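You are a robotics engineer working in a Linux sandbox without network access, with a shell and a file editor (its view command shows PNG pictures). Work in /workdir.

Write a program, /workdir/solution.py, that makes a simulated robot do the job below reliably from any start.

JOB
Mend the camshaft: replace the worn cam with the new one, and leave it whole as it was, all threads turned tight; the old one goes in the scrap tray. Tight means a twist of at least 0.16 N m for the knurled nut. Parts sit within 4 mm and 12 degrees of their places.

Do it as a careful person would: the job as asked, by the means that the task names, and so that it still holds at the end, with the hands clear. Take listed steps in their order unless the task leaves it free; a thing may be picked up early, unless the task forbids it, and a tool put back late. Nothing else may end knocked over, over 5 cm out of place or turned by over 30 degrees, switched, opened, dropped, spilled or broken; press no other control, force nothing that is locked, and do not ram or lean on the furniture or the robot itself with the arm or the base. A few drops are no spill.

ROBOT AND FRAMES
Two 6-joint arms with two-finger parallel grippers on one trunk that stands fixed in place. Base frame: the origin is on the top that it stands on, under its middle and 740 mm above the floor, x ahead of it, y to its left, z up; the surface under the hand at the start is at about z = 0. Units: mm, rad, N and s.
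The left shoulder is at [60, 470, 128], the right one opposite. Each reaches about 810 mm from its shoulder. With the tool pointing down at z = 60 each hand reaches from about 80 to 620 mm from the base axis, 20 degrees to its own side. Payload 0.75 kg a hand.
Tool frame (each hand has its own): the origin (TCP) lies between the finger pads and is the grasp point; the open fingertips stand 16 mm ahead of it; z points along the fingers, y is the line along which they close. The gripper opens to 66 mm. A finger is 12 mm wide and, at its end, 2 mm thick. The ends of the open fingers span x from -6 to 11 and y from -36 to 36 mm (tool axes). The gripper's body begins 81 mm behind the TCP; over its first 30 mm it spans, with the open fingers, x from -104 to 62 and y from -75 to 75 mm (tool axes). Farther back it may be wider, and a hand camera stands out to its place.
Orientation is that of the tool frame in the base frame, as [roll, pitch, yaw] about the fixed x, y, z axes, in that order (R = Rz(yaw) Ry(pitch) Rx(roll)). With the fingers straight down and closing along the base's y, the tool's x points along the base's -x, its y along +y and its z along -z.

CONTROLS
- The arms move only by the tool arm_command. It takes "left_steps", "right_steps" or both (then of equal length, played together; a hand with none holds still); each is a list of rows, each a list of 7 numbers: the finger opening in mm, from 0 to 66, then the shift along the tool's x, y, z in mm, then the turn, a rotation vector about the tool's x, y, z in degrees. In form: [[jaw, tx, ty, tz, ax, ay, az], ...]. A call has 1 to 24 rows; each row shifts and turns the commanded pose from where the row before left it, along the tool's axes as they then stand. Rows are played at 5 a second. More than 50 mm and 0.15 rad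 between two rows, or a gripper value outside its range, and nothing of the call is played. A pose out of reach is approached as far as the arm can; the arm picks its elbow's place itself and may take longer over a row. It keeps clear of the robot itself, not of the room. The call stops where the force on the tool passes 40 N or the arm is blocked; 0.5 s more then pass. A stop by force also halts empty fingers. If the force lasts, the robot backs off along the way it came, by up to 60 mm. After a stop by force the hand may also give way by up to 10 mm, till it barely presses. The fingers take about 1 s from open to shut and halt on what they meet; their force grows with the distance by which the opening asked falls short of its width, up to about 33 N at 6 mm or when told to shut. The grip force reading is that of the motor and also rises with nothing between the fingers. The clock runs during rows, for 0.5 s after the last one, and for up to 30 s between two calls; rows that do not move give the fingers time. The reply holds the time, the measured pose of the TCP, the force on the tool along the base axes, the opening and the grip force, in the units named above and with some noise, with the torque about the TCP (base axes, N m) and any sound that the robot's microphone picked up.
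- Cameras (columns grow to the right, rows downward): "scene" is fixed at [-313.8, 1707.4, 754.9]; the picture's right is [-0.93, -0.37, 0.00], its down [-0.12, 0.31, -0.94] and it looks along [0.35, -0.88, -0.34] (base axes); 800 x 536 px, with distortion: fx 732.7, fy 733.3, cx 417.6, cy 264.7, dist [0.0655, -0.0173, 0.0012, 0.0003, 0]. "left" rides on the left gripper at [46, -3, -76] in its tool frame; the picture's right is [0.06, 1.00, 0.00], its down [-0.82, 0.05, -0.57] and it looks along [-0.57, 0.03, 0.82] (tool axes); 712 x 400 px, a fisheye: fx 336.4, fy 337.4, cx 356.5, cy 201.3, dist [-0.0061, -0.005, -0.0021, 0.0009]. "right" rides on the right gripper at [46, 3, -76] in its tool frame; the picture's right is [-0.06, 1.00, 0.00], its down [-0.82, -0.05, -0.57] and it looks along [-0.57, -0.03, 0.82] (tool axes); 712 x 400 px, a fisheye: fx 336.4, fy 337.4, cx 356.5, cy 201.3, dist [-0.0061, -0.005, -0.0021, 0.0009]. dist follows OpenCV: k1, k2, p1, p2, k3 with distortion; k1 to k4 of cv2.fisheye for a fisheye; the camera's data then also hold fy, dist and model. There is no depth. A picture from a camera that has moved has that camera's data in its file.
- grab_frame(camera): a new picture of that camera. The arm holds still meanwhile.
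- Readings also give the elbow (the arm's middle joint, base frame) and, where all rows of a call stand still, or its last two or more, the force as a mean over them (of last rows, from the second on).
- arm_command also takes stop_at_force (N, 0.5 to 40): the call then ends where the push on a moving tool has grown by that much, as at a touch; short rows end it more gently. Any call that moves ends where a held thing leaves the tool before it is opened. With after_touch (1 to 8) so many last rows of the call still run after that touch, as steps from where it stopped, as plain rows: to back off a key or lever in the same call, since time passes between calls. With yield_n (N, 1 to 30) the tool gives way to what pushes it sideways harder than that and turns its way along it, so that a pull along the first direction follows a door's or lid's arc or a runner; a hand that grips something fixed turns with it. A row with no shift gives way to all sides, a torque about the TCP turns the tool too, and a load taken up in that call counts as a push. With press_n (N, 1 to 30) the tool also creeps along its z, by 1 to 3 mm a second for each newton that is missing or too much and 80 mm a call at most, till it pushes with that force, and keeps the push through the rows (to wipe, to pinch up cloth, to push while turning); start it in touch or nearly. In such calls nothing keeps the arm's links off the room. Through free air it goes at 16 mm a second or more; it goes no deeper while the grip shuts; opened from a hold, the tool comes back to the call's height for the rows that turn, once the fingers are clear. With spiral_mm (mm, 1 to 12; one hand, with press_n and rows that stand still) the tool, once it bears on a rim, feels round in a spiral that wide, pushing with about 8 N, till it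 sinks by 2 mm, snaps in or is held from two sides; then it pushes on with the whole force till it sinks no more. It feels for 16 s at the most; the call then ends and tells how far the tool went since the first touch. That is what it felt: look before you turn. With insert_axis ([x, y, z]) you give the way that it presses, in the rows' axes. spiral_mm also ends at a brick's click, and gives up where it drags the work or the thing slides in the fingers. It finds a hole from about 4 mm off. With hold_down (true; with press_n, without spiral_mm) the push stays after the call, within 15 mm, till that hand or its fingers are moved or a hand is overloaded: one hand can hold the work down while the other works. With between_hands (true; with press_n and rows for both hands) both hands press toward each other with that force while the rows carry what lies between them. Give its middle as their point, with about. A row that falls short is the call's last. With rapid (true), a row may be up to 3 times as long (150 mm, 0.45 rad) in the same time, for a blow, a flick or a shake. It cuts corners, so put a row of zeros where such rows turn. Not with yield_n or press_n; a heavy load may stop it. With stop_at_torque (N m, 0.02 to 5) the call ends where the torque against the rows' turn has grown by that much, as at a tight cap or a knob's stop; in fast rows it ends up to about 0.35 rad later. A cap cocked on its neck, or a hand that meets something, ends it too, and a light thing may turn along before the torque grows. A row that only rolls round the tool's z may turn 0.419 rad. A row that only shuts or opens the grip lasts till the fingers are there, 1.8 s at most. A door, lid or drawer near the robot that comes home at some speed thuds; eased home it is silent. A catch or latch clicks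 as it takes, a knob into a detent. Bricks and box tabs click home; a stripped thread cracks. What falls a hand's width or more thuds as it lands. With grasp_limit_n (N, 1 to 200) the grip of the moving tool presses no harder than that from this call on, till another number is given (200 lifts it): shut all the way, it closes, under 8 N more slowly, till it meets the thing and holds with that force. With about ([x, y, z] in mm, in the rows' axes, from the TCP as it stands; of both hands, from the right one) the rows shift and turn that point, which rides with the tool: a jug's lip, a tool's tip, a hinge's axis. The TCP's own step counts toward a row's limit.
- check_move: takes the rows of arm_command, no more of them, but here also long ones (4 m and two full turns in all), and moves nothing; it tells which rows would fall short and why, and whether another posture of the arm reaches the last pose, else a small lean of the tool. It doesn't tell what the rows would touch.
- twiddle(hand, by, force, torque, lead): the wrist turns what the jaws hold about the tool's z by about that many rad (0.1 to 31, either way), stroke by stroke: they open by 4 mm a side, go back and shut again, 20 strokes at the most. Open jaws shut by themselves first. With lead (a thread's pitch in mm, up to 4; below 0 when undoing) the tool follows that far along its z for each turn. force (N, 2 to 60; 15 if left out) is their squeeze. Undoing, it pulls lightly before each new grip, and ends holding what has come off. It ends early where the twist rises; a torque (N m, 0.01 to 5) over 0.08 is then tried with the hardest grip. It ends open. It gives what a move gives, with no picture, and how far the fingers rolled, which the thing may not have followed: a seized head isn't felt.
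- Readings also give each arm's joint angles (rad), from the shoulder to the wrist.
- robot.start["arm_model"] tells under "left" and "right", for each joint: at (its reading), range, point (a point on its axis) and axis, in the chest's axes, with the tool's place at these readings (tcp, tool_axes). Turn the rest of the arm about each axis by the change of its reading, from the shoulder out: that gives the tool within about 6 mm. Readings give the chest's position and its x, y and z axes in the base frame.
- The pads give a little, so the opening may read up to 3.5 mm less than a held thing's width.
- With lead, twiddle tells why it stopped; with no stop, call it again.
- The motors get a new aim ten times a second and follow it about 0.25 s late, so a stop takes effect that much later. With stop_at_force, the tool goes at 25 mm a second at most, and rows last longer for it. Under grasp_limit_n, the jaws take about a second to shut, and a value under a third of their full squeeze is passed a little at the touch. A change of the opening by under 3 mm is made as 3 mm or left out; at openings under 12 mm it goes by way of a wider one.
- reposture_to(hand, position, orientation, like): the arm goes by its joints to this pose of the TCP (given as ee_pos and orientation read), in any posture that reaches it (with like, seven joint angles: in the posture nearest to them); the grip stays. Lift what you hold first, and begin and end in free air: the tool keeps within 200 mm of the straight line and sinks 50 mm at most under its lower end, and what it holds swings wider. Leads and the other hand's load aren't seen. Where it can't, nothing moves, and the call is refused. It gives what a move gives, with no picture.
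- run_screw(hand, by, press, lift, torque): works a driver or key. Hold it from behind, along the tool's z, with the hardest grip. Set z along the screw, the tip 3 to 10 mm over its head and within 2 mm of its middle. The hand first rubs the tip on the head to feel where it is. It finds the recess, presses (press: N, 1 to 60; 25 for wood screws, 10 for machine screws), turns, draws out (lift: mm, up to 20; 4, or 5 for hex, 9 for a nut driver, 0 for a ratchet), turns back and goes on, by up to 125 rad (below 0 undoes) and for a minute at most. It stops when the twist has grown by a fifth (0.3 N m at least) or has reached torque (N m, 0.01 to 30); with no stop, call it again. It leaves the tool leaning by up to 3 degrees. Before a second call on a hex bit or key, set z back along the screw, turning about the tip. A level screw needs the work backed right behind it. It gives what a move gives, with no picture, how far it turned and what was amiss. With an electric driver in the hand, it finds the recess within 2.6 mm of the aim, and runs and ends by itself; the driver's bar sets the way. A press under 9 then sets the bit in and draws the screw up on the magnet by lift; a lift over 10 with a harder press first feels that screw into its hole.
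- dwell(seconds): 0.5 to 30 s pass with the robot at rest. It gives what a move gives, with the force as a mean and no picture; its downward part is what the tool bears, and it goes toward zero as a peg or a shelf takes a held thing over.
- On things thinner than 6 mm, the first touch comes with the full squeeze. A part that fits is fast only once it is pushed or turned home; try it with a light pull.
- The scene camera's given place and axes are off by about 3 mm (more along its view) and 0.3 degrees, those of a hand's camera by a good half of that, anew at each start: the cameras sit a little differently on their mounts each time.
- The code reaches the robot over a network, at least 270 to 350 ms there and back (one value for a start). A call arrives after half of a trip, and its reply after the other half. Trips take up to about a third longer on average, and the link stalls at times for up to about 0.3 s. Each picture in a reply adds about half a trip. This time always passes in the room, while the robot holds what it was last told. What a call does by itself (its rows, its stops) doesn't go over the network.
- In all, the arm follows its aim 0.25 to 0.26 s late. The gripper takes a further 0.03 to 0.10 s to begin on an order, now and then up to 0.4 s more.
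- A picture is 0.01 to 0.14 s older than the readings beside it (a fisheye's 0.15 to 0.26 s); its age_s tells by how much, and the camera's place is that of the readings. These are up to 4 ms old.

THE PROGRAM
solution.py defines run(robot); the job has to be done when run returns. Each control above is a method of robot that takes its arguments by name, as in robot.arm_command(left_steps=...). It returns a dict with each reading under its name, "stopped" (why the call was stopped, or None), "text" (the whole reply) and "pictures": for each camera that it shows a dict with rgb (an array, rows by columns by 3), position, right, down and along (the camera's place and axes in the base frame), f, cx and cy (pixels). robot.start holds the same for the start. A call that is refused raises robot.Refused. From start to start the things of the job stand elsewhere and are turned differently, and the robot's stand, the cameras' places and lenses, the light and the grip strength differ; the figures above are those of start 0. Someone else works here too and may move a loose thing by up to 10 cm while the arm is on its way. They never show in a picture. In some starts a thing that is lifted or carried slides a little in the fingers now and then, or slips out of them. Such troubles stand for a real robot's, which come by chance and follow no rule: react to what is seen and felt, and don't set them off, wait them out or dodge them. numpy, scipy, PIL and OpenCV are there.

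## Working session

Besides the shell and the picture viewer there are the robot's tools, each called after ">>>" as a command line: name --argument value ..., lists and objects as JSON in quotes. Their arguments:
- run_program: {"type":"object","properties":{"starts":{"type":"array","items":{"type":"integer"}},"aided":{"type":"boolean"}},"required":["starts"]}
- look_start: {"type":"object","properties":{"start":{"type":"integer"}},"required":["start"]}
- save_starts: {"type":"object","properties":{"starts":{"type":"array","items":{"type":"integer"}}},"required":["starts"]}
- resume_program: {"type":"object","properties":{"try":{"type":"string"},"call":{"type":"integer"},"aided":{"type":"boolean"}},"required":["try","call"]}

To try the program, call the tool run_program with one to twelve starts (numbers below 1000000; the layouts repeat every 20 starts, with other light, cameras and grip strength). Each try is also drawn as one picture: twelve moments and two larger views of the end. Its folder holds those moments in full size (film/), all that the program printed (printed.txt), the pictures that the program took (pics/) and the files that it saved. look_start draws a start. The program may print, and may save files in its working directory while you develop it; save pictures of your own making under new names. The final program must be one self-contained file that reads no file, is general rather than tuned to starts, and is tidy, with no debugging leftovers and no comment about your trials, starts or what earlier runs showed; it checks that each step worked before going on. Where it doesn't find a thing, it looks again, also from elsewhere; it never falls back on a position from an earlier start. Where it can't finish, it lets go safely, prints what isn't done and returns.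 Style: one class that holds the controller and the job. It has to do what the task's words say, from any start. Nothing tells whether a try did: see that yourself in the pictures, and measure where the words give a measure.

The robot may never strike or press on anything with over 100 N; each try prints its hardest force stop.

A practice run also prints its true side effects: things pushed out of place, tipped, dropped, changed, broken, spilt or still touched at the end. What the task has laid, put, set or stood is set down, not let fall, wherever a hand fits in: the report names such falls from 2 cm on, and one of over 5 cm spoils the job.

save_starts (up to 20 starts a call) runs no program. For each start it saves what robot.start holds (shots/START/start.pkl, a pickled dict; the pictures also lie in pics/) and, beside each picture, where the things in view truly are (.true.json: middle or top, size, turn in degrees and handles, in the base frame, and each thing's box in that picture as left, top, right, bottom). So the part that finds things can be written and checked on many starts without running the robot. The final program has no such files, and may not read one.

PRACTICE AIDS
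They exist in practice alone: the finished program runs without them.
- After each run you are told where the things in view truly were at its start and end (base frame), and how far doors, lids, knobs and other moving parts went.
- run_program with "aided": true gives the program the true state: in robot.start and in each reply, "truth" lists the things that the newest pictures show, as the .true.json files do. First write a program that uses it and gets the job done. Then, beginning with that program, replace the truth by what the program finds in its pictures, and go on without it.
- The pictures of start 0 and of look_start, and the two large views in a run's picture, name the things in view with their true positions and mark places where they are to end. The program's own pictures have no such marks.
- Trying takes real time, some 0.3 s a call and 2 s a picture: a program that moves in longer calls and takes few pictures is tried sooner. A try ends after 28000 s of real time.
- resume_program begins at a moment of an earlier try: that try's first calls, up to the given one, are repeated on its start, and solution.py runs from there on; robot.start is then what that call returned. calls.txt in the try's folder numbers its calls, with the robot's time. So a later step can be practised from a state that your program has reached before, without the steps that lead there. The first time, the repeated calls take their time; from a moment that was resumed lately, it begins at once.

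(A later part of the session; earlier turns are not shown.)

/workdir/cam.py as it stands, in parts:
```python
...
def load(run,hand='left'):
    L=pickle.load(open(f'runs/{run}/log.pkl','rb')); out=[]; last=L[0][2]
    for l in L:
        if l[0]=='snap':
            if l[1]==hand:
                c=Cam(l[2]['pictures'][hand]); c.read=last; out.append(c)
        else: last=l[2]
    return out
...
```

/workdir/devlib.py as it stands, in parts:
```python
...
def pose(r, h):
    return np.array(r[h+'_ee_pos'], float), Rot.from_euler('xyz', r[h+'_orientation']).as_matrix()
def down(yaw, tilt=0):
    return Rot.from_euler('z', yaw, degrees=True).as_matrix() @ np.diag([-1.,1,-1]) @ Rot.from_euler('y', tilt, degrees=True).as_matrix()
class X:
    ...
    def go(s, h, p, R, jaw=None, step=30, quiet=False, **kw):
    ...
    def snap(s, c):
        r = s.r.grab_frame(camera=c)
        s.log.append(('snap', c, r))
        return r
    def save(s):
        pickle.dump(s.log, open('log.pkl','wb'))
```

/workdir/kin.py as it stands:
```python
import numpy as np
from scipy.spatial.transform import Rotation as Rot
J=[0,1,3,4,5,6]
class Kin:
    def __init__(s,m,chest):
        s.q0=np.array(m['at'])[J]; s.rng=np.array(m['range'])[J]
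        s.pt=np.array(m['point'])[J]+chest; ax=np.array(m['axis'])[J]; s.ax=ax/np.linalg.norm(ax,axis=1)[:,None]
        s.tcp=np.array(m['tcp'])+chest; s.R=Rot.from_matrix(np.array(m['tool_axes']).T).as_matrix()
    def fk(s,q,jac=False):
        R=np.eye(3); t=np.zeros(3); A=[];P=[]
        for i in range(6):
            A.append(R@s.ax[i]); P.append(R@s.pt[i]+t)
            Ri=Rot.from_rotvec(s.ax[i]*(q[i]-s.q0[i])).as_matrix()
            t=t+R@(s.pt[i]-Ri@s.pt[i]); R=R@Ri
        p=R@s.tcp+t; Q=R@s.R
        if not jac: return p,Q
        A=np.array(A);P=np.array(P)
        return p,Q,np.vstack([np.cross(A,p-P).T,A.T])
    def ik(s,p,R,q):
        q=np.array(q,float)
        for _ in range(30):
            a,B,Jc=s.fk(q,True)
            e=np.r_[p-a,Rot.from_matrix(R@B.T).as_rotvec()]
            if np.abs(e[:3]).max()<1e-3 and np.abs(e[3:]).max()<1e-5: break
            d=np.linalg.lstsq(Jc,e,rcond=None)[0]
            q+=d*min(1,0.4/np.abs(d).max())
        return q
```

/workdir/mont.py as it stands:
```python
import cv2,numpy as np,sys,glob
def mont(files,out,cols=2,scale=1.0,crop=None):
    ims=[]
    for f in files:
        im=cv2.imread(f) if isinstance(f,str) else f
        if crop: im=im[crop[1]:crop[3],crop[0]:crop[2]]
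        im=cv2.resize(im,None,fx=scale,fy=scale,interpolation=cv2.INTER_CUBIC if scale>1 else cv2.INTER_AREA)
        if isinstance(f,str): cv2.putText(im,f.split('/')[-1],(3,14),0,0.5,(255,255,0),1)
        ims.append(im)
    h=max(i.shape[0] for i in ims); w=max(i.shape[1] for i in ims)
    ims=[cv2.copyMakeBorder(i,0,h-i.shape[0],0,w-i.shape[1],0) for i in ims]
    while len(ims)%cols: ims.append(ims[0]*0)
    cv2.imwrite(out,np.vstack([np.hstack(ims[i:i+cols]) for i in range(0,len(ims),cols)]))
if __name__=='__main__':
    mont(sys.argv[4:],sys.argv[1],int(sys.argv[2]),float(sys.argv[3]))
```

```bash
cd /workdir; sed -n 3,10p runs/004_start0/printed.txt | sed 's/rel \[[^]]*\]//'; python3 - <<'EOF'
import re,numpy as np
rows={}
for l in open('runs/004_start0/printed.txt'):
    m=re.match(r'j(\d) ([+-]\d+) \S+ dq \[(.*?)\] rel \[(.*?)\]',l)
    if m: rows.setdefault(int(m[1]),[]).append((int(m[2]),[float(x) for x in m[4].split()]))
for j,r in rows.items():
    print('joint',j); print(' cmd',' '.join('%4d'%a for a,b in r))
    for k in ([j] if j not in (1,2) else [1,2]): print(' q%d '%k,' '.join('%4.0f'%b[k] for a,b in r))
EOF
```

```text
go 3.7 dq [-5.8  5.8 -9.8 -1.5  4.7 -5.3]  e [ 3.1 -0.1  0.5] F [ 1.9 -3.8  3. ]
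dwell 5.2 dq [-5.9  5.4 -8.7 -1.5  3.9 -5.4]  e [ 3.1 -0.   0.3] F [ 2.2 -3.8  3. ]
dwell 6.5 dq [-5.8  4.9 -7.6 -1.5  3.3 -5.3]  e [3.  0.1 0.2] F [ 2.  -3.6  3. ]
dwell 8.3 dq [-5.6  4.8 -6.7 -1.5  2.6 -5.1]  e [2.9 0.1 0. ] F [ 1.9 -3.4  2.3]
dwell 10.2 dq [-4.6  4.8 -5.8 -3.3  2.4 -4.1]  e [ 2.8  0.2 -0.3] F [ 1.7 -2.6  2.1]
dwell 13.0 dq [-4.9  5.6 -6.3 -2.5  3.9 -4.4]  e [ 2.7  0.3 -0.5] F [ 1.2 -2.4  1.7]
dwell 17.9 dq [-4.8  5.1 -4.6 -2.5  2.7 -4.3]  e [ 2.6  0.4 -0.8] F [ 1.  -1.9  1.2]
dwell 26.7 dq [-4.4  4.5 -3.7 -2.5  2.5 -4. ]  e [ 2.4  0.5 -0.8] F [ 0.7 -1.1  0.7]
joint 0
 cmd   -2   -4   -6   -8  -10  -12  -14  -16  -14  -12  -10   -8   -6   -4   -2    0    2    4    6    8    6    4    2    0
 q0    -4   -4   -4   -7  -10  -11  -14  -16  -16  -16  -14   -9   -7   -2   -1   -0    2    4    5    7    7    7    6    3
joint 1
 cmd   -5  -10  -15  -20  -25  -30  -35  -40  -35  -30  -25  -20  -15  -10   -5    0    5   10   15   20   15   10    5    0
 q1     2    2    2   -0   -6  -13  -13  -21  -21  -22  -22  -22  -19  -17   -6   -0   -0    5   14   14   14   15   15   15
 q2    -1   -1   -4   -6   -4   -4   -5   -4   -4   -4   -4   -4   -5   -4   -5   -6   -4   -3   -4   -4   -3   -4   -4   -3
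joint 2
 cmd   -6  -12  -18  -24  -30  -36  -42  -48  -42  -36  -30  -24  -18  -12   -6    0    6   12   18   24   18   12    6    0
 q1    14   13   13   12   12   11   12   12   11   10   11    9   11    9    9   10    8    8    7    8    7    7    7    7
 q2    -3   -4  -17  -15  -23  -24  -33  -45  -45  -43  -44  -36  -28  -14  -10   -6    3    5   19   19   20   16    4    1
joint 3
 cmd   -3   -6   -9  -12  -15  -18  -21  -24  -21  -18  -15  -12   -9   -6   -3    0    3    6    9   12    9    6    3    0
 q3    -7   -7  -11  -11  -14  -18  -24  -24  -24  -23  -24  -23  -14  -14  -14   -5   -5   -5    2    3    3    3   -2   -2
joint 4
 cmd   -3   -6   -9  -12  -15  -18  -21  -24  -21  -18  -15  -12   -9   -6   -3    0    3    6    9   12    9    6    3    0
 q4     0    1    1  -11  -11  -11  -13  -21  -22  -22  -22  -12  -12  -12  -12   -9   -3    0    6    6    6    7    8    8
joint 5
 cmd   -4   -8  -12  -16  -20  -24  -28  -32  -28  -24  -20  -16  -12   -8   -4    0    4    8   12   16   12    8    4    0
 q5    -1   -1  -10  -10  -14  -19  -20  -27  -27  -27  -22  -22  -16  -11  -11   -6    0    3    4   11   11   11    6    6
```

```bash
cd /workdir; cat > dev2.py <<'EOF'
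np.set_printoptions(precision=1,suppress=True,linewidth=200)
DQ=np.radians([0.83,-0.21,0.19,-1.84,-1.96,-1.21]); SH=np.array([-4.13,-0.73,2.67])
S=np.array([245.,90,0])
class Y(X):
    def __init__(s,robot,model=None):
        X.__init__(s,robot); s.h='left'
        s.K=Kin(pickle.load(open('/workdir/shots/0/start.pkl','rb'))['arm_model']['left'],np.array([0,0,128.]))
        s.jaw['left']=robot.start['left_width']
    def q(s): return s.K.ik(*pose(s.last,'left'),np.array(s.last['left_joint angles'])[J])
    def true(s):
        p,R=s.K.fk(s.q()+DQ); return p+SH,R
    def toread(s,p,R): return s.K.fk(s.K.ik(np.array(p,float)-SH,R,s.q())-DQ)
    def rep(s,tag):
        p,R=s.true(); r=s.last
        print(tag,r['time'],'true',p,'tilt',np.degrees(R[:2,2]),'yaw %.1f'%np.degrees(np.arctan2(-R[1,0],-R[0,0])),'w',r['left_width'],r['left_finger_force'],'F',r['left_contact_force'],r['left_torque'],r['stopped'],[l for l in r['text'].split('\n') if not l.startswith(('time','left_','right_','chest','left joints'))])
    def to(s,p,R,n=0,**kw):
        a,B=s.toread(p,R); s.go('left',a,B,quiet=True,**kw)
        for i in range(n):
            m,M=pose(s.last,'left'); e=a-m
            if np.linalg.norm(e[:2])<0.5 and abs(e[2])<1.2: break
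            c,Cc=s.cmd['left']; s.go('left',c+e*0.8,Rot.from_rotvec(0.5*Rot.from_matrix(B@M.T).as_rotvec()).as_matrix()@Cc,quiet=True)
        s.rep('to %s n=%d'%(np.array(p,float),i if n else 0))
    def rel(s,d,**kw):
        c,Cc=s.cmd['left']; s.go('left',c+d,Cc,quiet=True,**kw); s.rep('rel %s'%(d,))
    def do(s,name,**kw):
        s.last=getattr(s.r,name)(**kw); s.log.append((name,kw,s.last)); s.cmd['left']=pose(s.last,'left'); s.rep(name)
    def sync(s):
        p,R=pose(s.last,'left'); s.do('reposture_to',hand='left',position=[float(a) for a in p],orientation=s.last['left_orientation']); s.cmd['left']=(p,R)
    def tr(s,*names):
        r=s.snap('left')
        for t in r.get('truth',[]):
            if any(n in t['name'] for n in names): print('   ',t['name'],t.get('centre'),t['yaw'],t.get('tilt'),t.get('foot_top_z'))
EOF
cat devlib.py kin.py dev2.py > solution.py; cat >> solution.py <<'EOF'
def run(robot):
    x=Y(robot); R=down(-40)
    x.to(S+[0,0,240],R); x.to(S+[0,0,200],R,n=6,jaw=50); x.tr('nut')
    x.to(S+[0,0,175],R,n=8); x.tr('nut')
    x.rel([0,0,0],jaw=0); x.rel([0,0,0]); x.tr('nut')
    for i in range(6):
        x.do('twiddle',hand='left',by=-6.28,force=25,lead=-1.5,torque=0.4); x.tr('nut','yellow')
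        if x.last['left_finger_force']>5: break
    x.save()
EOF
```

```text
(no output)
```

>>> run_program --starts '[0]' --aided true

```text
start 0: the program ran to its end; ended at 298 s after 23 calls; force stops 0; side effects: none; picture: runs/005_start0/film.png
truly, at the start (base frame, mm): blue cam middle [241.0, 90.0, 65.0], turned -90.0 degrees; cam spacer middle [245.0, 90.0, 76.0], turned -90.0 degrees; white cam middle [247.0, 93.0, 86.0], turned 150.0 degrees; cam spacer middle [245.0, 90.0, 97.0], turned -90.0 degrees; new cam middle [215.0, -130.0, 6.0], turned 144.0 degrees; green cam middle [243.0, 93.0, 128.0], turned -150.0 degrees; cam spacer middle [245.0, 90.0, 138.0], turned -90.0 degrees; yellow cam middle [243.0, 87.0, 149.0], turned -30.0 degrees; knurled nut middle [245.0, 90.0, 165.0], turned -90.0 degrees; worn cam middle [247.0, 87.0, 107.0], turned 30.0 degrees; scrap tray top [415.0, -130.0, 4.0], turned -110.0 degrees; cam switch housing middle [257.0, 90.0, 85.0], turned -90.0 degrees; timing chart middle [410.0, 460.0, 133.0], turned -108.0 degrees
truly, at the end (base frame, mm): blue cam middle [241.0, 90.0, 65.0], turned -90.0 degrees; cam spacer middle [245.0, 90.0, 76.0], turned -90.0 degrees; white cam middle [247.0, 94.0, 86.0], turned 150.0 degrees; cam spacer middle [245.0, 90.0, 97.0], turned -90.0 degrees; new cam middle [215.0, -130.0, 6.0], turned 144.0 degrees; cam spacer middle [245.0, 90.0, 117.0], turned -90.0 degrees; green cam middle [243.0, 94.0, 128.0], turned -150.0 degrees; cam spacer middle [245.0, 90.0, 138.0], turned -90.0 degrees; yellow cam middle [243.0, 87.0, 149.0], turned -30.0 degrees; knurled nut middle [245.0, 90.0, 171.0], turned 98.0 degrees; worn cam middle [247.0, 87.0,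 107.0], turned 30.0 degrees; scrap tray top [415.0, -130.0, 4.0], turned -110.0 degrees; cam switch housing middle [257.0, 90.0, 85.0], turned -90.0 degrees; scrap tray middle [415.0, -130.0, 18.0], turned -110.0 degrees; timing chart middle [410.0, 460.0, 133.0], turned -108.0 degrees
  93.3 244.2] tilt [ 0.4 -0.3] yaw -40.0 w 66.0 0.0 F [1.4, -1.5, 2.2] [0.16, 0.07, -0.01] None []
to [245.  90. 200.] n=1 5.3 true [245.3  90.  200.9] tilt [ 0.3 -0.2] yaw -39.9 w 49.9 0.0 F [-0.4, 1.8, 1.6] [0.06, -0.01, -0.02] None []
    knurled nut [245.0, 90.0, 165.0] -90.0 0 [156.0, 173.0]
to [245.  90. 175.] n=2 10.1 true [244.8  89.6 175.3] tilt [ 0.3 -0.2] yaw -40.0 w 49.9 0.1 F [0.3, -1.3, 2.8] [0.18, 0.09, -0.04] None []
    knurled nut [245.0, 90.0, 165.0] -90.0 0 [156.0, 173.0]
rel [0, 0, 0] 12.4 true [245.5  89.9 175. ] tilt [ 0.4 -0.2] yaw -39.9 w 32.4 32.9 F [-0.3, 1.9, 4.8] [-0.01, -0.08, -0.01] None []
rel [0, 0, 0] 13.8 true [245.5  89.9 175. ] tilt [ 0.4 -0.2] yaw -39.9 w 32.4 33.3 F [-0.4, 2.9, 4.4] [0.03, -0.05, -0.02] None []
    knurled nut [245.0, 90.0, 165.0] -90.0 0 [156.0, 173.0]
twiddle 78.1 true [245.7  89.8 176.1] tilt [-0.2 -0. ] yaw 110.7 w 66.0 0.1 F [-0.5, 0.5, -0.4] [-0.07, -0.09, 0.01] None ['fingers rolled: -3.648', 'strokes: 4']
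    yellow cam [243.0, 87.0, 149.0] -30.0 0 [143.0, 154.0]
    knurled nut [245.0, 90.0, 165.0] 110.0 0 [157.0, 174.0]
twiddle 149.6 true [245.3  90.1 177.8] tilt [-1. -0.] yaw 89.2 w 66.0 0.1 F [0.2, 0.2, -0.8] [-0.05, -0.04, 0.0] None ['fingers rolled: -6.126', 'strokes: 4']
    yellow cam [243.0, 87.0, 149.0] -30.0 0 [143.0, 154.0]
    knurled nut [245.0, 90.0, 166.0] 101.0 0 [158.0, 175.0]
twiddle 185.6 true [245.4  90.  178.3] tilt [-1.  -0.1] yaw 87.7 w 50.4 0.0 F [-0.1, 0.3, -0.3] [-0.04, -0.09, -0.01] None ['fingers rolled: -6.283', 'strokes: 3']
    yellow cam [243.0, 87.0, 149.0] -30.0 0 [143.0, 154.0]
    knurled nut [245.0, 90.0, 168.0] 101.0 0 [159.0, 176.0]
twiddle 220.6 true [245.6  89.9 178.8] tilt [-1.  -0.2] yaw 86.5 w 50.4 0.0 F [0.7, 0.2, 0.2] [0.0, -0.07, 0.01] None ['fingers rolled: -6.283', 'strokes: 3']
    yellow cam [243.0, 87.0, 149.0] -30.0 0 [143.0, 154.0]
    knurled nut [245.0, 90.0, 169.0] 101.0 0 [160.0, 177.0]
twiddle 261.9 true [245.7  90.4 179.8] tilt [-1.1  0. ] yaw 85.0 w 66.0 0.1 F [-0.7, 1.3, -0.6] [0.0, -0.06, 0.01] None ['fingers rolled: -6.283', 'strokes: 3']
    yellow cam [243.0, 87.0, 149.0] -30.0 0 [143.0, 154.0]
    knurled nut [245.0, 90.0, 170.0] 99.0 0 [162.0, 179.0]
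twiddle 297.4 true [245.2  88.5 181.6] tilt [-1.  -0.2] yaw 83.4 w 50.4 0.0 F [-0.6, 0.7, -0.8] [-0.01, -0.12, 0.0] None ['fingers rolled: -6.283', 'strokes: 3']
    yellow cam [243.0, 87.0, 149.0] -30.0 0 [143.0, 154.0]
    knurled nut [245.0, 90.0, 171.0] 98.0 0 [163.0, 180.0]
```

```bash
cd /workdir; d=$(ls -d runs/* | tail -1); cat $d/printed.txt; cat $d/calls.txt | tail -15; python3 mont.py v/a.jpg 3 0.8 $(ls $d/pics/*_left.png | tail -n +2)
```

```text
to [245.  90. 240.] n=0 2.1 true [248.2  93.3 244.2] tilt [ 0.4 -0.3] yaw -40.0 w 66.0 0.0 F [1.4, -1.5, 2.2] [0.16, 0.07, -0.01] None []
to [245.  90. 200.] n=1 5.3 true [245.3  90.  200.9] tilt [ 0.3 -0.2] yaw -39.9 w 49.9 0.0 F [-0.4, 1.8, 1.6] [0.06, -0.01, -0.02] None []
    knurled nut [245.0, 90.0, 165.0] -90.0 0 [156.0, 173.0]
to [245.  90. 175.] n=2 10.1 true [244.8  89.6 175.3] tilt [ 0.3 -0.2] yaw -40.0 w 49.9 0.1 F [0.3, -1.3, 2.8] [0.18, 0.09, -0.04] None []
    knurled nut [245.0, 90.0, 165.0] -90.0 0 [156.0, 173.0]
rel [0, 0, 0] 12.4 true [245.5  89.9 175. ] tilt [ 0.4 -0.2] yaw -39.9 w 32.4 32.9 F [-0.3, 1.9, 4.8] [-0.01, -0.08, -0.01] None []
rel [0, 0, 0] 13.8 true [245.5  89.9 175. ] tilt [ 0.4 -0.2] yaw -39.9 w 32.4 33.3 F [-0.4, 2.9, 4.4] [0.03, -0.05, -0.02] None []
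    knurled nut [245.0, 90.0, 165.0] -90.0 0 [156.0, 173.0]
twiddle 78.1 true [245.7  89.8 176.1] tilt [-0.2 -0. ] yaw 110.7 w 66.0 0.1 F [-0.5, 0.5, -0.4] [-0.07, -0.09, 0.01] None ['fingers rolled: -3.648', 'strokes: 4']
    yellow cam [243.0, 87.0, 149.0] -30.0 0 [143.0, 154.0]
    knurled nut [245.0, 90.0, 165.0] 110.0 0 [157.0, 174.0]
twiddle 149.6 true [245.3  90.1 177.8] tilt [-1. -0.] yaw 89.2 w 66.0 0.1 F [0.2, 0.2, -0.8] [-0.05, -0.04, 0.0] None ['fingers rolled: -6.126', 'strokes: 4']
    yellow cam [243.0, 87.0, 149.0] -30.0 0 [143.0, 154.0]
    knurled nut [245.0, 90.0, 166.0] 101.0 0 [158.0, 175.0]
twiddle 185.6 true [245.4  90.  178.3] tilt [-1.  -0.1] yaw 87.7 w 50.4 0.0 F [-0.1, 0.3, -0.3] [-0.04, -0.09, -0.01] None ['fingers rolled: -6.283', 'strokes: 3']
    yellow cam [243.0, 87.0, 149.0] -30.0 0 [143.0, 154.0]
    knurled nut [245.0, 90.0, 168.0] 101.0 0 [159.0, 176.0]
twiddle 220.6 true [245.6  89.9 178.8] tilt [-1.  -0.2] yaw 86.5 w 50.4 0.0 F [0.7, 0.2, 0.2] [0.0, -0.07, 0.01] None ['fingers rolled: -6.283', 'strokes: 3']
    yellow cam [243.0, 87.0, 149.0] -30.0 0 [143.0, 154.0]
    knurled nut [245.0, 90.0, 169.0] 101.0 0 [160.0, 177.0]
twiddle 261.9 true [245.7  90.4 179.8] tilt [-1.1  0. ] yaw 85.0 w 66.0 0.1 F [-0.7, 1.3, -0.6] [0.0, -0.06, 0.01] None ['fingers rolled: -6.283', 'strokes: 3']
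    yellow cam [243.0, 87.0, 149.0] -30.0 0 [143.0, 154.0]
    knurled nut [245.0, 90.0, 170.0] 99.0 0 [162.0, 179.0]
twiddle 297.4 true [245.2  88.5 181.6] tilt [-1.  -0.2] yaw 83.4 w 50.4 0.0 F [-0.6, 0.7, -0.8] [-0.01, -0.12, 0.0] None ['fingers rolled: -6.283', 'strokes: 3']
    yellow cam [243.0, 87.0, 149.0] -30.0 0 [143.0, 154.0]
    knurled nut [245.0, 90.0, 171.0] 98.0 0 [163.0, 180.0]
9 12.4 s arm_command
10 13.8 s arm_command
11 14.2 s grab_frame
12 78.1 s twiddle
13 78.5 s grab_frame
14 149.6 s twiddle
15 149.9 s grab_frame
16 185.6 s twiddle
17 185.9 s grab_frame
18 220.6 s twiddle
19 220.9 s grab_frame
20 261.9 s twiddle
21 262.2 s grab_frame
22 297.4 s twiddle
23 297.8 s grab_frame
```

View /workdir/v/a.jpg

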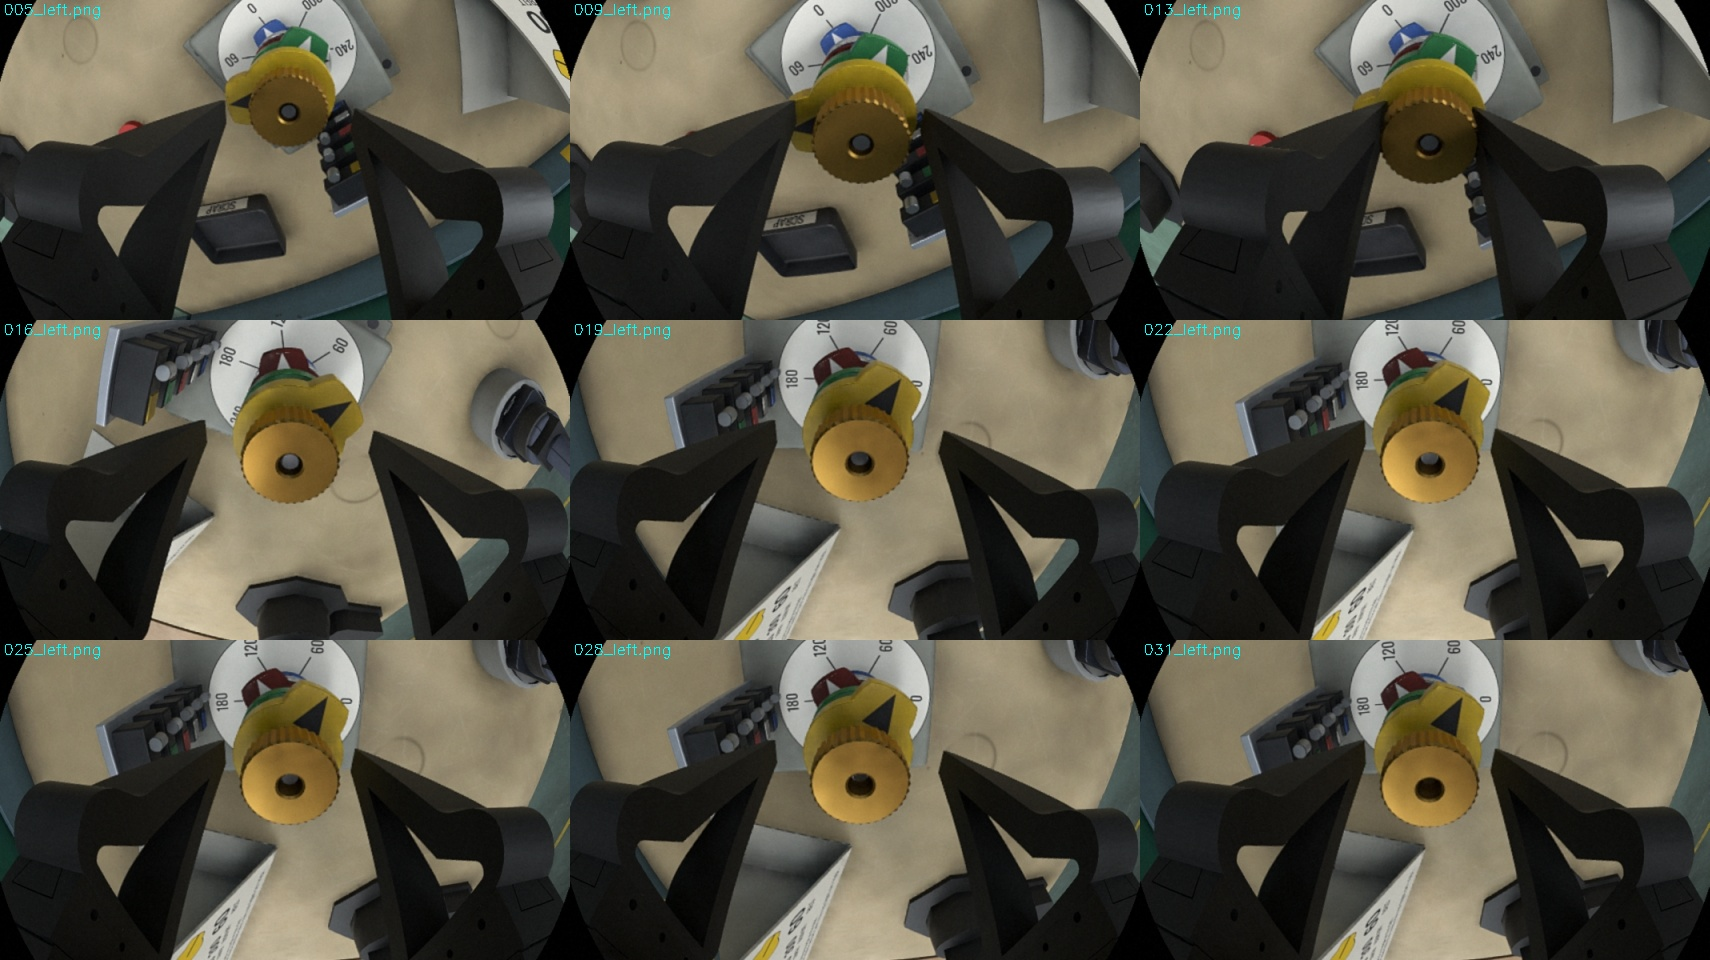

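```bash
cd /workdir; cat devlib.py kin.py dev2.py > solution.py; cat >> solution.py <<'EOF'
def run(robot):
    robot.start=robot.dwell(seconds=0.5)
    x=Y(robot); R=down(-40)
    for i in range(4):
        t=time.time()
        x.do('twiddle',hand='left',by=-15,force=25,lead=-1.25); x.tr('nut'); print(time.time()-t)
        if x.last['left_finger_force']>5: break
    x.jaw['left']=0
    x.rel([0,0,25]); x.tr('nut')
    x.to(S+[0,0,230],R); x.tr('nut')
    P=np.array([150,250,0.])
    x.to(P+[0,0,230],R); x.to(P+[0,0,40],R,n=3); x.tr('nut')
    x.rel([0,0,-30],stop_at_force=6); x.tr('nut')
    x.rel([0,0,0],jaw=50);x.tr('nut'); x.rel([0,0,30]); x.sync(); x.tr('nut')
    x.to(P+[0,0,230],R,jaw=66); x.to(S+[0,0,230],R); x.to(S+[0,0,195],R); x.tr('yellow')
    u=np.array([np.cos(np.radians(-60)),np.sin(np.radians(-60)),0])
    x.to(S-u*40+[0,0,200],down(-60,-25)); x.to(S-u*30+[0,0,170],down(-60,-50)); x.tr('yellow')
    x.to(S-u*40+[0,0,200],down(-60,-25)); x.to(S+[0,0,200],down(-60))
    x.save()
EOF
```

```text
(no output)
```

>>> resume_program --try "005_start0" --call 22 --aided true

```text
start 0: the program ran to its end; ended at 546 s after 33 calls; force stops 0; side effects: none; picture: runs/006_start0/film.png
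truly, at the start (base frame, mm): blue cam middle [241.0, 90.0, 65.0], turned -90.0 degrees; cam spacer middle [245.0, 90.0, 76.0], turned -90.0 degrees; white cam middle [247.0, 93.0, 86.0], turned 150.0 degrees; cam spacer middle [245.0, 90.0, 97.0], turned -90.0 degrees; new cam middle [215.0, -130.0, 6.0], turned 144.0 degrees; green cam middle [243.0, 93.0, 128.0], turned -150.0 degrees; cam spacer middle [245.0, 90.0, 138.0], turned -90.0 degrees; yellow cam middle [243.0, 87.0, 149.0], turned -30.0 degrees; knurled nut middle [245.0, 90.0, 165.0], turned -90.0 degrees; worn cam middle [247.0, 87.0, 107.0], turned 30.0 degrees; scrap tray top [415.0, -130.0, 4.0], turned -110.0 degrees; cam switch housing middle [257.0, 90.0, 85.0], turned -90.0 degrees; timing chart middle [410.0, 460.0, 133.0], turned -108.0 degrees
truly, at the end (base frame, mm): blue cam middle [241.0, 90.0, 65.0], turned -90.0 degrees; cam spacer middle [245.0, 90.0, 76.0], turned -90.0 degrees; white cam middle [247.0, 93.0, 86.0], turned 150.0 degrees; cam spacer middle [245.0, 90.0, 97.0], turned -90.0 degrees; new cam middle [215.0, -130.0, 6.0], turned 144.0 degrees; cam spacer middle [245.0, 90.0, 117.0], turned -90.0 degrees; green cam middle [243.0, 93.0, 128.0], turned -150.0 degrees; cam spacer middle [245.0, 90.0, 138.0], turned -90.0 degrees; yellow cam middle [243.0, 87.0, 149.0], turned -30.0 degrees; worn cam middle [247.0, 87.0, 107.0], turned 30.0 degrees; scrap tray top [415.0, -130.0, 4.0], turned -110.0 degrees; cam switch housing middle [257.0, 90.0, 85.0], turned -90.0 degrees; scrap tray middle [415.0, -130.0, 18.0], turned -110.0 degrees; timing chart middle [410.0, 460.0, 133.0], turned -108.0 degrees
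0, 92.0, 217.0] 37.0 3 [208.0, 227.0]
to [150. 250. 230.] n=0 514.1 true [150.4 247.2 230.2] tilt [ 0.  -0.1] yaw -39.9 w 30.0 33.2 F [2.5, -5.5, 0.7] [-0.15, -0.07, 0.01] None []
to [150. 250.  40.] n=2 521.1 true [149.2 252.   39.7] tilt [0.1 0.3] yaw -40.0 w 30.0 32.8 F [-0.4, 1.8, 0.3] [0.2, 0.09, 0.01] None []
    knurled nut [146.0, 253.0, 38.0] 37.0 4 [28.0, 47.0]
rel [0, 0, -30] 523.8 true [150.  250.   18.8] tilt [ 0.3 -0.2] yaw -40.3 w 30.0 32.8 F [0.1, 1.9, -2.2] [-0.15, -0.04, 0.0] stopped in row 2 (left hand): the force on the tool changed by as much as was asked; the commanded pose now lies on the row's line, as far along as the tool got ["stopped in row 2 (left hand): the force on the tool changed by as much as was asked; the commanded pose now lies on the row's line, as far along as the tool got"]
    knurled nut [147.0, 251.0, 17.0] 36.0 4 [7.0, 27.0]
rel [0, 0, 0] 526.1 true [150.2 248.9  19.2] tilt [ 0.2 -0.6] yaw -40.3 w 49.9 0.0 F [-0.3, 0.4, -0.8] [-0.19, -0.02, 0.05] None []
    knurled nut [148.0, 251.0, 9.0] 35.0 0 [0.0, 17.0]
rel [0, 0, 30] 528.0 true [148.8 253.6  47.5] tilt [-0.1  0.6] yaw -40.4 w 49.9 0.1 F [-0.2, 0.1, -5.2] [-0.19, 0.0, 0.02] None []
reposture_to 529.1 true [148.9 253.7  47.3] tilt [-0.2  0.7] yaw -40.3 w 49.9 0.1 F [0.6, -0.5, 2.6] [-0.02, -0.01, 0.0] None []
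    knurled nut [148.0, 251.0, 9.0] 35.0 0 [0.0, 17.0]
to [150. 250. 230.] n=0 532.3 true [150.5 251.7 224. ] tilt [-0.3  1.3] yaw -39.9 w 66.0 0.0 F [0.4, 0.1, -4.3] [-0.16, -0.06, 0.03] None []
to [245.  90. 230.] n=0 534.9 true [242.9  92.1 223.4] tilt [-0.3  0.9] yaw -40.0 w 66.0 0.1 F [-3.6, 7.4, -3.2] [-0.16, -0.08, 0.0] None []
to [245.  90. 195.] n=0 536.5 true [244.3  90.2 192.6] tilt [-0.   0.6] yaw -40.2 w 66.0 0.0 F [-0.5, -0.7, 3.7] [0.14, 0.08, -0.01] None []
    yellow cam [243.0, 87.0, 149.0] -30.0 0 [143.0, 154.0]
to [225.  124.6 200. ] n=0 539.0 true [225.7 124.5 192.3] tilt [ 11.7 -19.6] yaw -59.6 w 66.0 0.1 F [3.2, -6.1, 1.2] [0.14, 0.16, 0.03] None []
to [230. 116. 170.] n=0 541.0 true [230.5 116.  161.4] tilt [ 21.6 -37.1] yaw -60.4 w 66.0 0.0 F [3.6, -6.1, -0.3] [0.12, 0.13, 0.07] None []
    yellow cam [243.0, 87.0, 149.0] -30.0 0 [143.0, 154.0]
to [225.  124.6 200. ] n=0 543.7 true [222.8 127.1 192.5] tilt [ 11.8 -20.2] yaw -60.2 w 66.0 0.0 F [-2.1, 5.1, -2.3] [-0.16, -0.11, -0.01] None []
to [245.  90. 200.] n=0 545.7 true [244.4  90.9 193. ] tilt [-0.3  0.8] yaw -60.1 w 66.0 0.0 F [-3.6, 7.5, -3.1] [-0.2, -0.03, -0.03] None []
```

```bash
cd /workdir; d=$(ls -d runs/* | tail -1); echo $d; head -12 $d/printed.txt;  python3 mont.py v/a.jpg 3 0.8 $(ls $d/pics/*_left.png | tail -n 9)
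```

```text
runs/006_start0
twiddle 371.7 true [245.   90.7 182.4] tilt [-1.8 -0.2] yaw 107.2 w 66.0 0.2 F [0.4, 0.0, 0.0] [-0.05, -0.1, 0.01] None ['fingers rolled: -3.7', 'strokes: 4']
    knurled nut [245.0, 90.0, 172.0] -52.0 0 [164.0, 181.0]
31.960062980651855
twiddle 454.6 true [245.4  90.9 177.1] tilt [-2.1  0.2] yaw 87.2 w 65.8 0.2 F [-1.9, 2.3, -1.5] [-0.13, -0.11, -0.02] None ['fingers rolled: -6.144', 'strokes: 5']
    knurled nut [245.0, 90.0, 172.0] -63.0 0 [164.0, 181.0]
39.40365648269653
twiddle 505.4 true [248.6  88.8 173.2] tilt [-2.  -0.7] yaw 36.1 w 36.5 22.6 F [1.7, -3.1, 2.2] [-0.17, -0.08, -0.04] the grip shut on nothing ['fingers rolled: -3.142', 'strokes: 2', 'stopped: the grip shut on nothing']
    knurled nut [245.0, 90.0, 172.0] 115.0 0 [164.0, 181.0]
18.15583848953247
rel [0, 0, 25] 507.3 true [247.9  89.9 193.9] tilt [-2.4 -0. ] yaw 36.5 w 30.0 32.8 F [-1.7, 1.7, -4.8] [-0.15, -0.13, 0.02] None []
    knurled nut [245.0, 88.0, 192.0] 113.0 4 [182.0, 201.0]
to [245.  90. 230.] n=0 511.0 true [245.5  90.4 219.3] tilt [-0.7  1.3] yaw -39.5 w 30.0 33.2 F [2.1, -1.3, -5.0] [-0.19, -0.03, 0.04] None []
```

View /workdir/v/a.jpg

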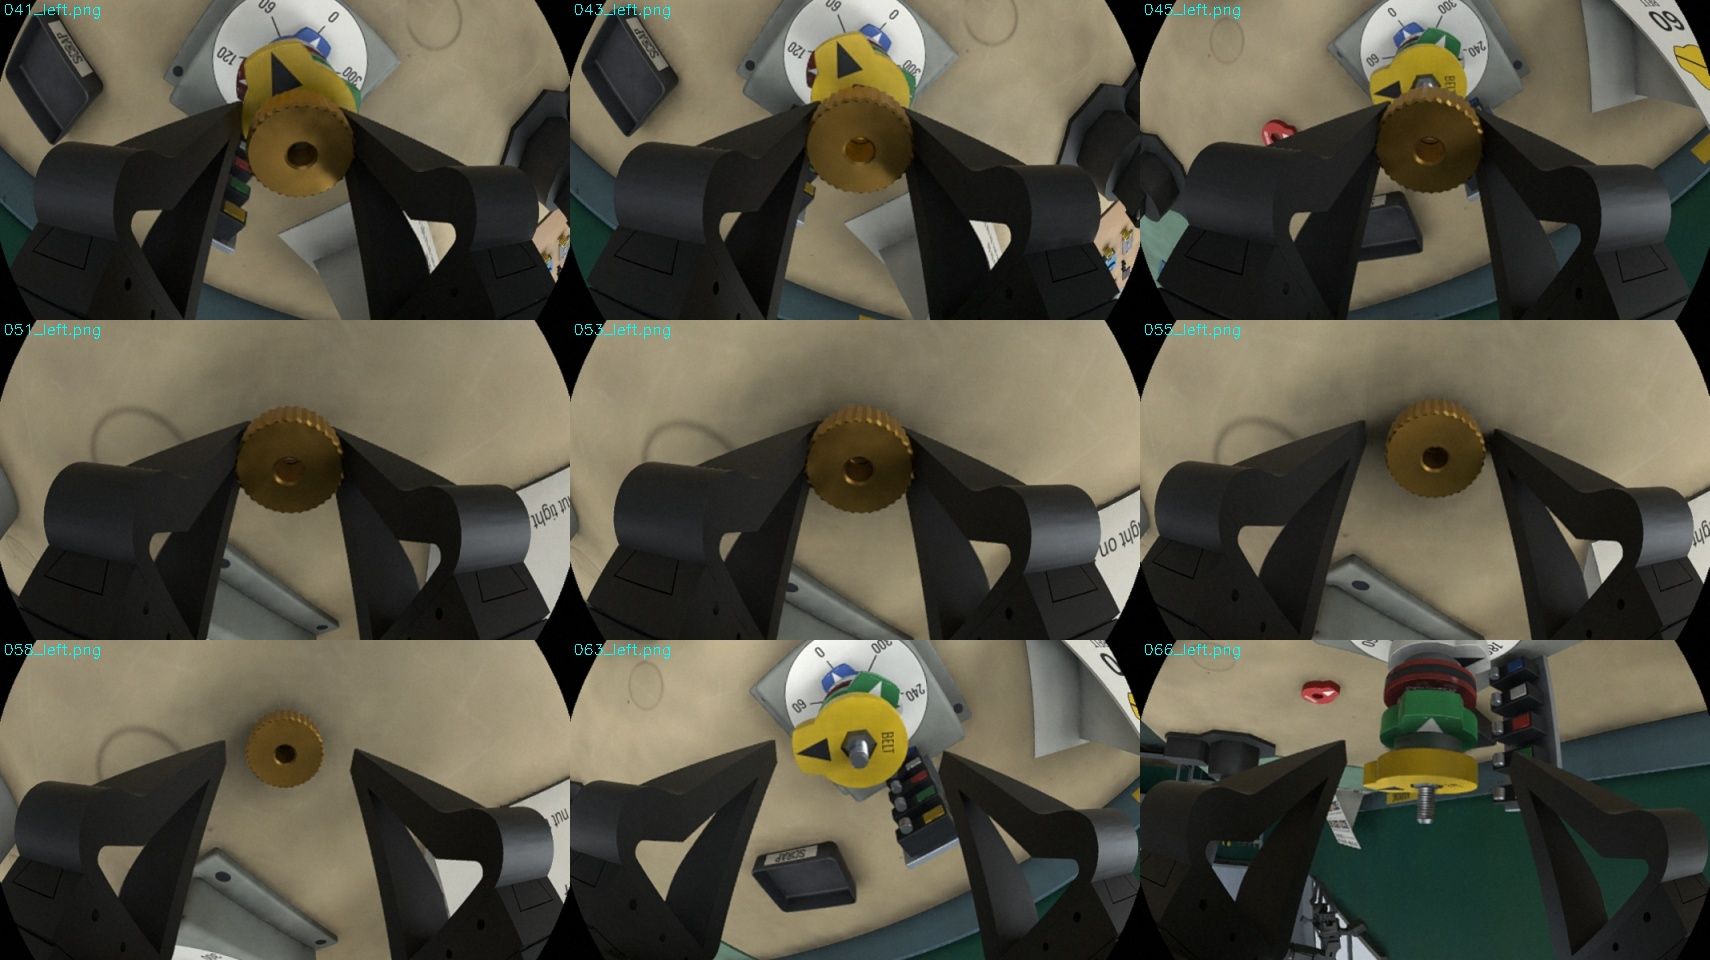

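```bash
cd /workdir; python3 - <<'EOF'
import cv2,numpy as np
from mont import mont
def z(f,x0,y0,x1,y1,s):
    im=cv2.imread(f)[y0:y1,x0:x1]
    im=(255*(im/255.)**0.75).astype('uint8')
    im=cv2.resize(im,None,fx=s,fy=s,interpolation=cv2.INTER_CUBIC)
    return im
d='runs/006_start0/pics/'
mont([z(d+'063_left.png',270,65,430,195,5)[::-1,::-1].copy(),z(d+'066_left.png',275,115,435,245,5)[::-1,::-1].copy()],'v/a.jpg',2)
EOF
```

```text
(no output)
```

View /workdir/v/a.jpg

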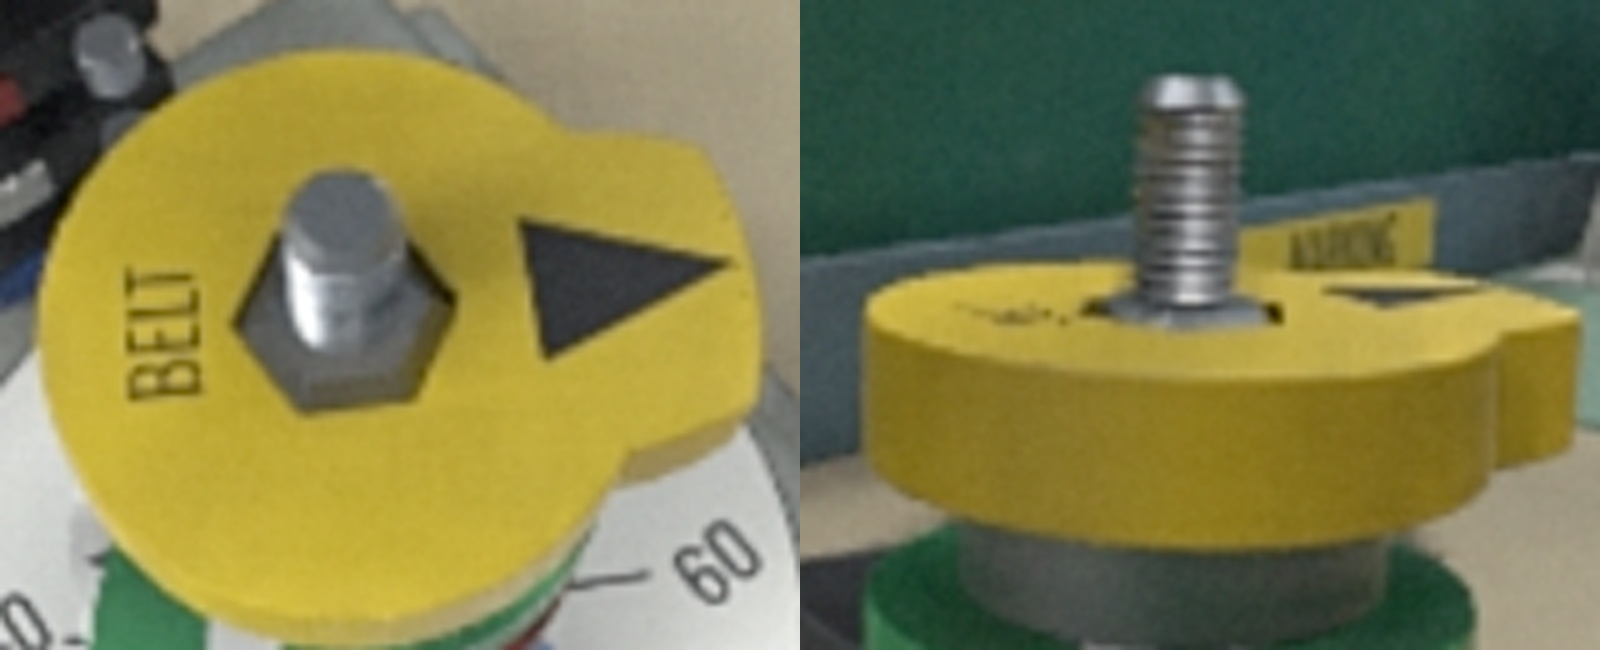

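```bash
cd /workdir; tail -2 runs/006_start0/calls.txt; cat devlib.py kin.py dev2.py > solution.py; cat >> solution.py <<'EOF'
def run(robot):
    robot.start=robot.dwell(seconds=0.5)
    x=Y(robot); x.sync(); R=down(-120)
    x.to(S+[0,0,200],R,jaw=58); x.to(S+[0,0,180],R,n=4); x.to(S+[0,0,158],R,n=4); x.tr('yellow')
    x.rel([0,0,0],jaw=0); x.tr('yellow')
    x.rel([0,0,20],step=5); x.tr('yellow'); x.rel([0,0,25],step=5); x.tr('yellow')
    for off,dy in (([0,0],0),([1.5,0],0),([0,-2.5],0),([0,0],6),([-1,1],-12)):
        print('--- off',off,dy)
        R=down(-120+dy)
        x.to(S+[*off,205],R); x.to(S+[*off,191],R,n=6); x.tr('yellow')
        x.rel([0,0,-12],step=3);
        x.rel([0,0,-12],step=3);
        x.rel([0,0,-12],step=3); x.tr('yellow')
        x.rel([0,0,45],step=5); x.tr('yellow')
    x.save()
EOF
```

```text
54 543.7 s arm_command
55 545.7 s arm_command
```

>>> resume_program --try "006_start0" --call 55 --aided true

```text
start 0: the program ran to its end; ended at 684 s after 94 calls; force stops 0; side effects: cs cam yellow is still touched; picture: runs/007_start0/film.png
truly, at the start (base frame, mm): blue cam middle [241.0, 90.0, 65.0], turned -90.0 degrees; cam spacer middle [245.0, 90.0, 76.0], turned -90.0 degrees; white cam middle [247.0, 93.0, 86.0], turned 150.0 degrees; cam spacer middle [245.0, 90.0, 97.0], turned -90.0 degrees; new cam middle [215.0, -130.0, 6.0], turned 144.0 degrees; green cam middle [243.0, 93.0, 128.0], turned -150.0 degrees; cam spacer middle [245.0, 90.0, 138.0], turned -90.0 degrees; yellow cam middle [243.0, 87.0, 149.0], turned -30.0 degrees; knurled nut middle [245.0, 90.0, 165.0], turned -90.0 degrees; worn cam middle [247.0, 87.0, 107.0], turned 30.0 degrees; scrap tray top [415.0, -130.0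, 4.0], turned -110.0 degrees; cam switch housing middle [257.0, 90.0, 85.0], turned -90.0 degrees; timing chart middle [410.0, 460.0, 133.0], turned -108.0 degrees
truly, at the end (base frame, mm): blue cam middle [241.0, 90.0, 65.0], turned -90.0 degrees; cam spacer middle [245.0, 90.0, 76.0], turned -90.0 degrees; white cam middle [247.0, 93.0, 86.0], turned 150.0 degrees; cam spacer middle [245.0, 90.0, 97.0], turned -90.0 degrees; new cam middle [215.0, -130.0, 6.0], turned 144.0 degrees; cam spacer middle [245.0, 90.0, 117.0], turned -90.0 degrees; green cam middle [243.0, 93.0, 128.0], turned -150.0 degrees; cam spacer middle [245.0, 90.0, 138.0], turned -90.0 degrees; yellow cam middle [240.0, 87.0, 192.0], turned -42.0 degrees; knurled nut middle [148.0, 251.0, 9.0], turned 35.0 degrees; worn cam middle [247.0, 87.0, 107.0], turned 30.0 degrees; scrap tray top [415.0, -130.0, 4.0], turned -110.0 degrees; cam switch housing middle [257.0, 90.0, 85.0], turned -90.0 degrees; scrap tray middle [415.0, -130.0, 18.0], turned -110.0 degrees; timing chart middle [410.0, 460.0, 133.0], turned -108.0 degrees
 0.2 -0.3] yaw -119.8 w 44.4 32.8 F [2.4, -2.9, 2.9] [0.21, 0.08, 0.0] None []
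rel [0, 0, -12] 635.1 true [245.3  86.  167.6] tilt [ 0.5 -0.9] yaw -119.8 w 44.4 32.5 F [1.8, -0.5, 12.3] [0.25, 0.16, 0.05] None []
    yellow cam [243.0, 83.0, 160.0] -29.0 2 [154.0, 167.0]
rel [0, 0, 45] 638.6 true [244.7  87.3 200.6] tilt [-0.   0.2] yaw -119.8 w 44.4 32.7 F [-2.4, 3.3, -3.9] [-0.1, -0.13, -0.02] None []
    yellow cam [242.0, 84.0, 193.0] -29.0 1 [187.0, 200.0]
--- off [0, 0] 6
to [245.  90. 205.] n=0 640.5 true [247.1  90.5 199.5] tilt [-0.2  0.7] yaw -114.3 w 44.4 32.7 F [1.0, -1.9, 1.2] [-0.17, -0.09, 0.01] None []
to [245.  90. 191.] n=5 650.5 true [244.5  89.6 188.8] tilt [-0.3  0.4] yaw -113.9 w 44.4 32.9 F [2.8, -3.1, -2.6] [-0.01, -0.07, -0.01] None []
    yellow cam [243.0, 86.0, 181.0] -23.0 1 [175.0, 188.0]
rel [0, 0, -12] 653.0 true [245.4  88.  183. ] tilt [ 0.  -0.2] yaw -113.9 w 44.4 33.3 F [3.3, -6.3, 2.0] [0.19, 0.03, 0.0] None []
rel [0, 0, -12] 655.1 true [245.7  89.  172.6] tilt [ 0.1 -0.4] yaw -114.1 w 44.4 33.1 F [2.2, -5.7, 2.5] [0.18, 0.05, -0.01] None []
rel [0, 0, -12] 657.2 true [244.8  89.7 164. ] tilt [ 0.1 -0.6] yaw -114.4 w 44.4 33.4 F [1.9, -4.9, 7.6] [0.21, 0.05, -0.04] None []
    yellow cam [243.0, 86.0, 157.0] -24.0 1 [151.0, 163.0]
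rel [0, 0, 45] 660.7 true [245.9  90.  198.7] tilt [-0.3  0.1] yaw -114.1 w 44.4 32.7 F [-0.7, 1.2, -4.4] [-0.16, -0.07, -0.01] None []
    yellow cam [244.0, 87.0, 192.0] -23.0 1 [185.0, 198.0]
--- off [-1, 1] -12
to [244.  91. 205.] n=0 663.0 true [246.5  91.4 199.2] tilt [-0.1  0.6] yaw -132.1 w 44.4 32.6 F [-0.8, 0.2, -0.2] [-0.07, -0.05, -0.01] None []
to [244.  91. 191.] n=5 673.0 true [243.9  90.1 191.6] tilt [-0.2  0.3] yaw -131.8 w 44.4 33.0 F [2.0, -4.8, -0.2] [0.17, 0.01, 0.0] None []
    yellow cam [241.0, 88.0, 184.0] -41.0 1 [178.0, 190.0]
rel [0, 0, -12] 675.5 true [244.   89.9 180. ] tilt [-0.  -0.1] yaw -132.3 w 44.4 32.6 F [4.4, -8.4, 2.3] [0.2, 0.03, -0.01] None []
rel [0, 0, -12] 677.6 true [244.   90.6 169.6] tilt [ 0.1 -0.3] yaw -132.3 w 44.4 33.1 F [3.8, -7.9, 1.7] [0.17, 0.0, -0.02] None []
rel [0, 0, -12] 679.6 true [244.7  89.8 164.5] tilt [ 0.5 -1.2] yaw -132.1 w 44.4 32.7 F [2.8, -5.8, 8.5] [0.2, 0.03, 0.01] None []
    yellow cam [242.0, 87.0, 157.0] -42.0 2 [151.0, 164.0]
rel [0, 0, 45] 683.1 true [242.7  90.3 199.4] tilt [-0.1  0. ] yaw -132.2 w 44.4 33.0 F [-0.3, 1.2, -4.0] [-0.18, -0.09, 0.01] None []
    yellow cam [240.0, 87.0, 192.0] -42.0 1 [186.0, 198.0]
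```

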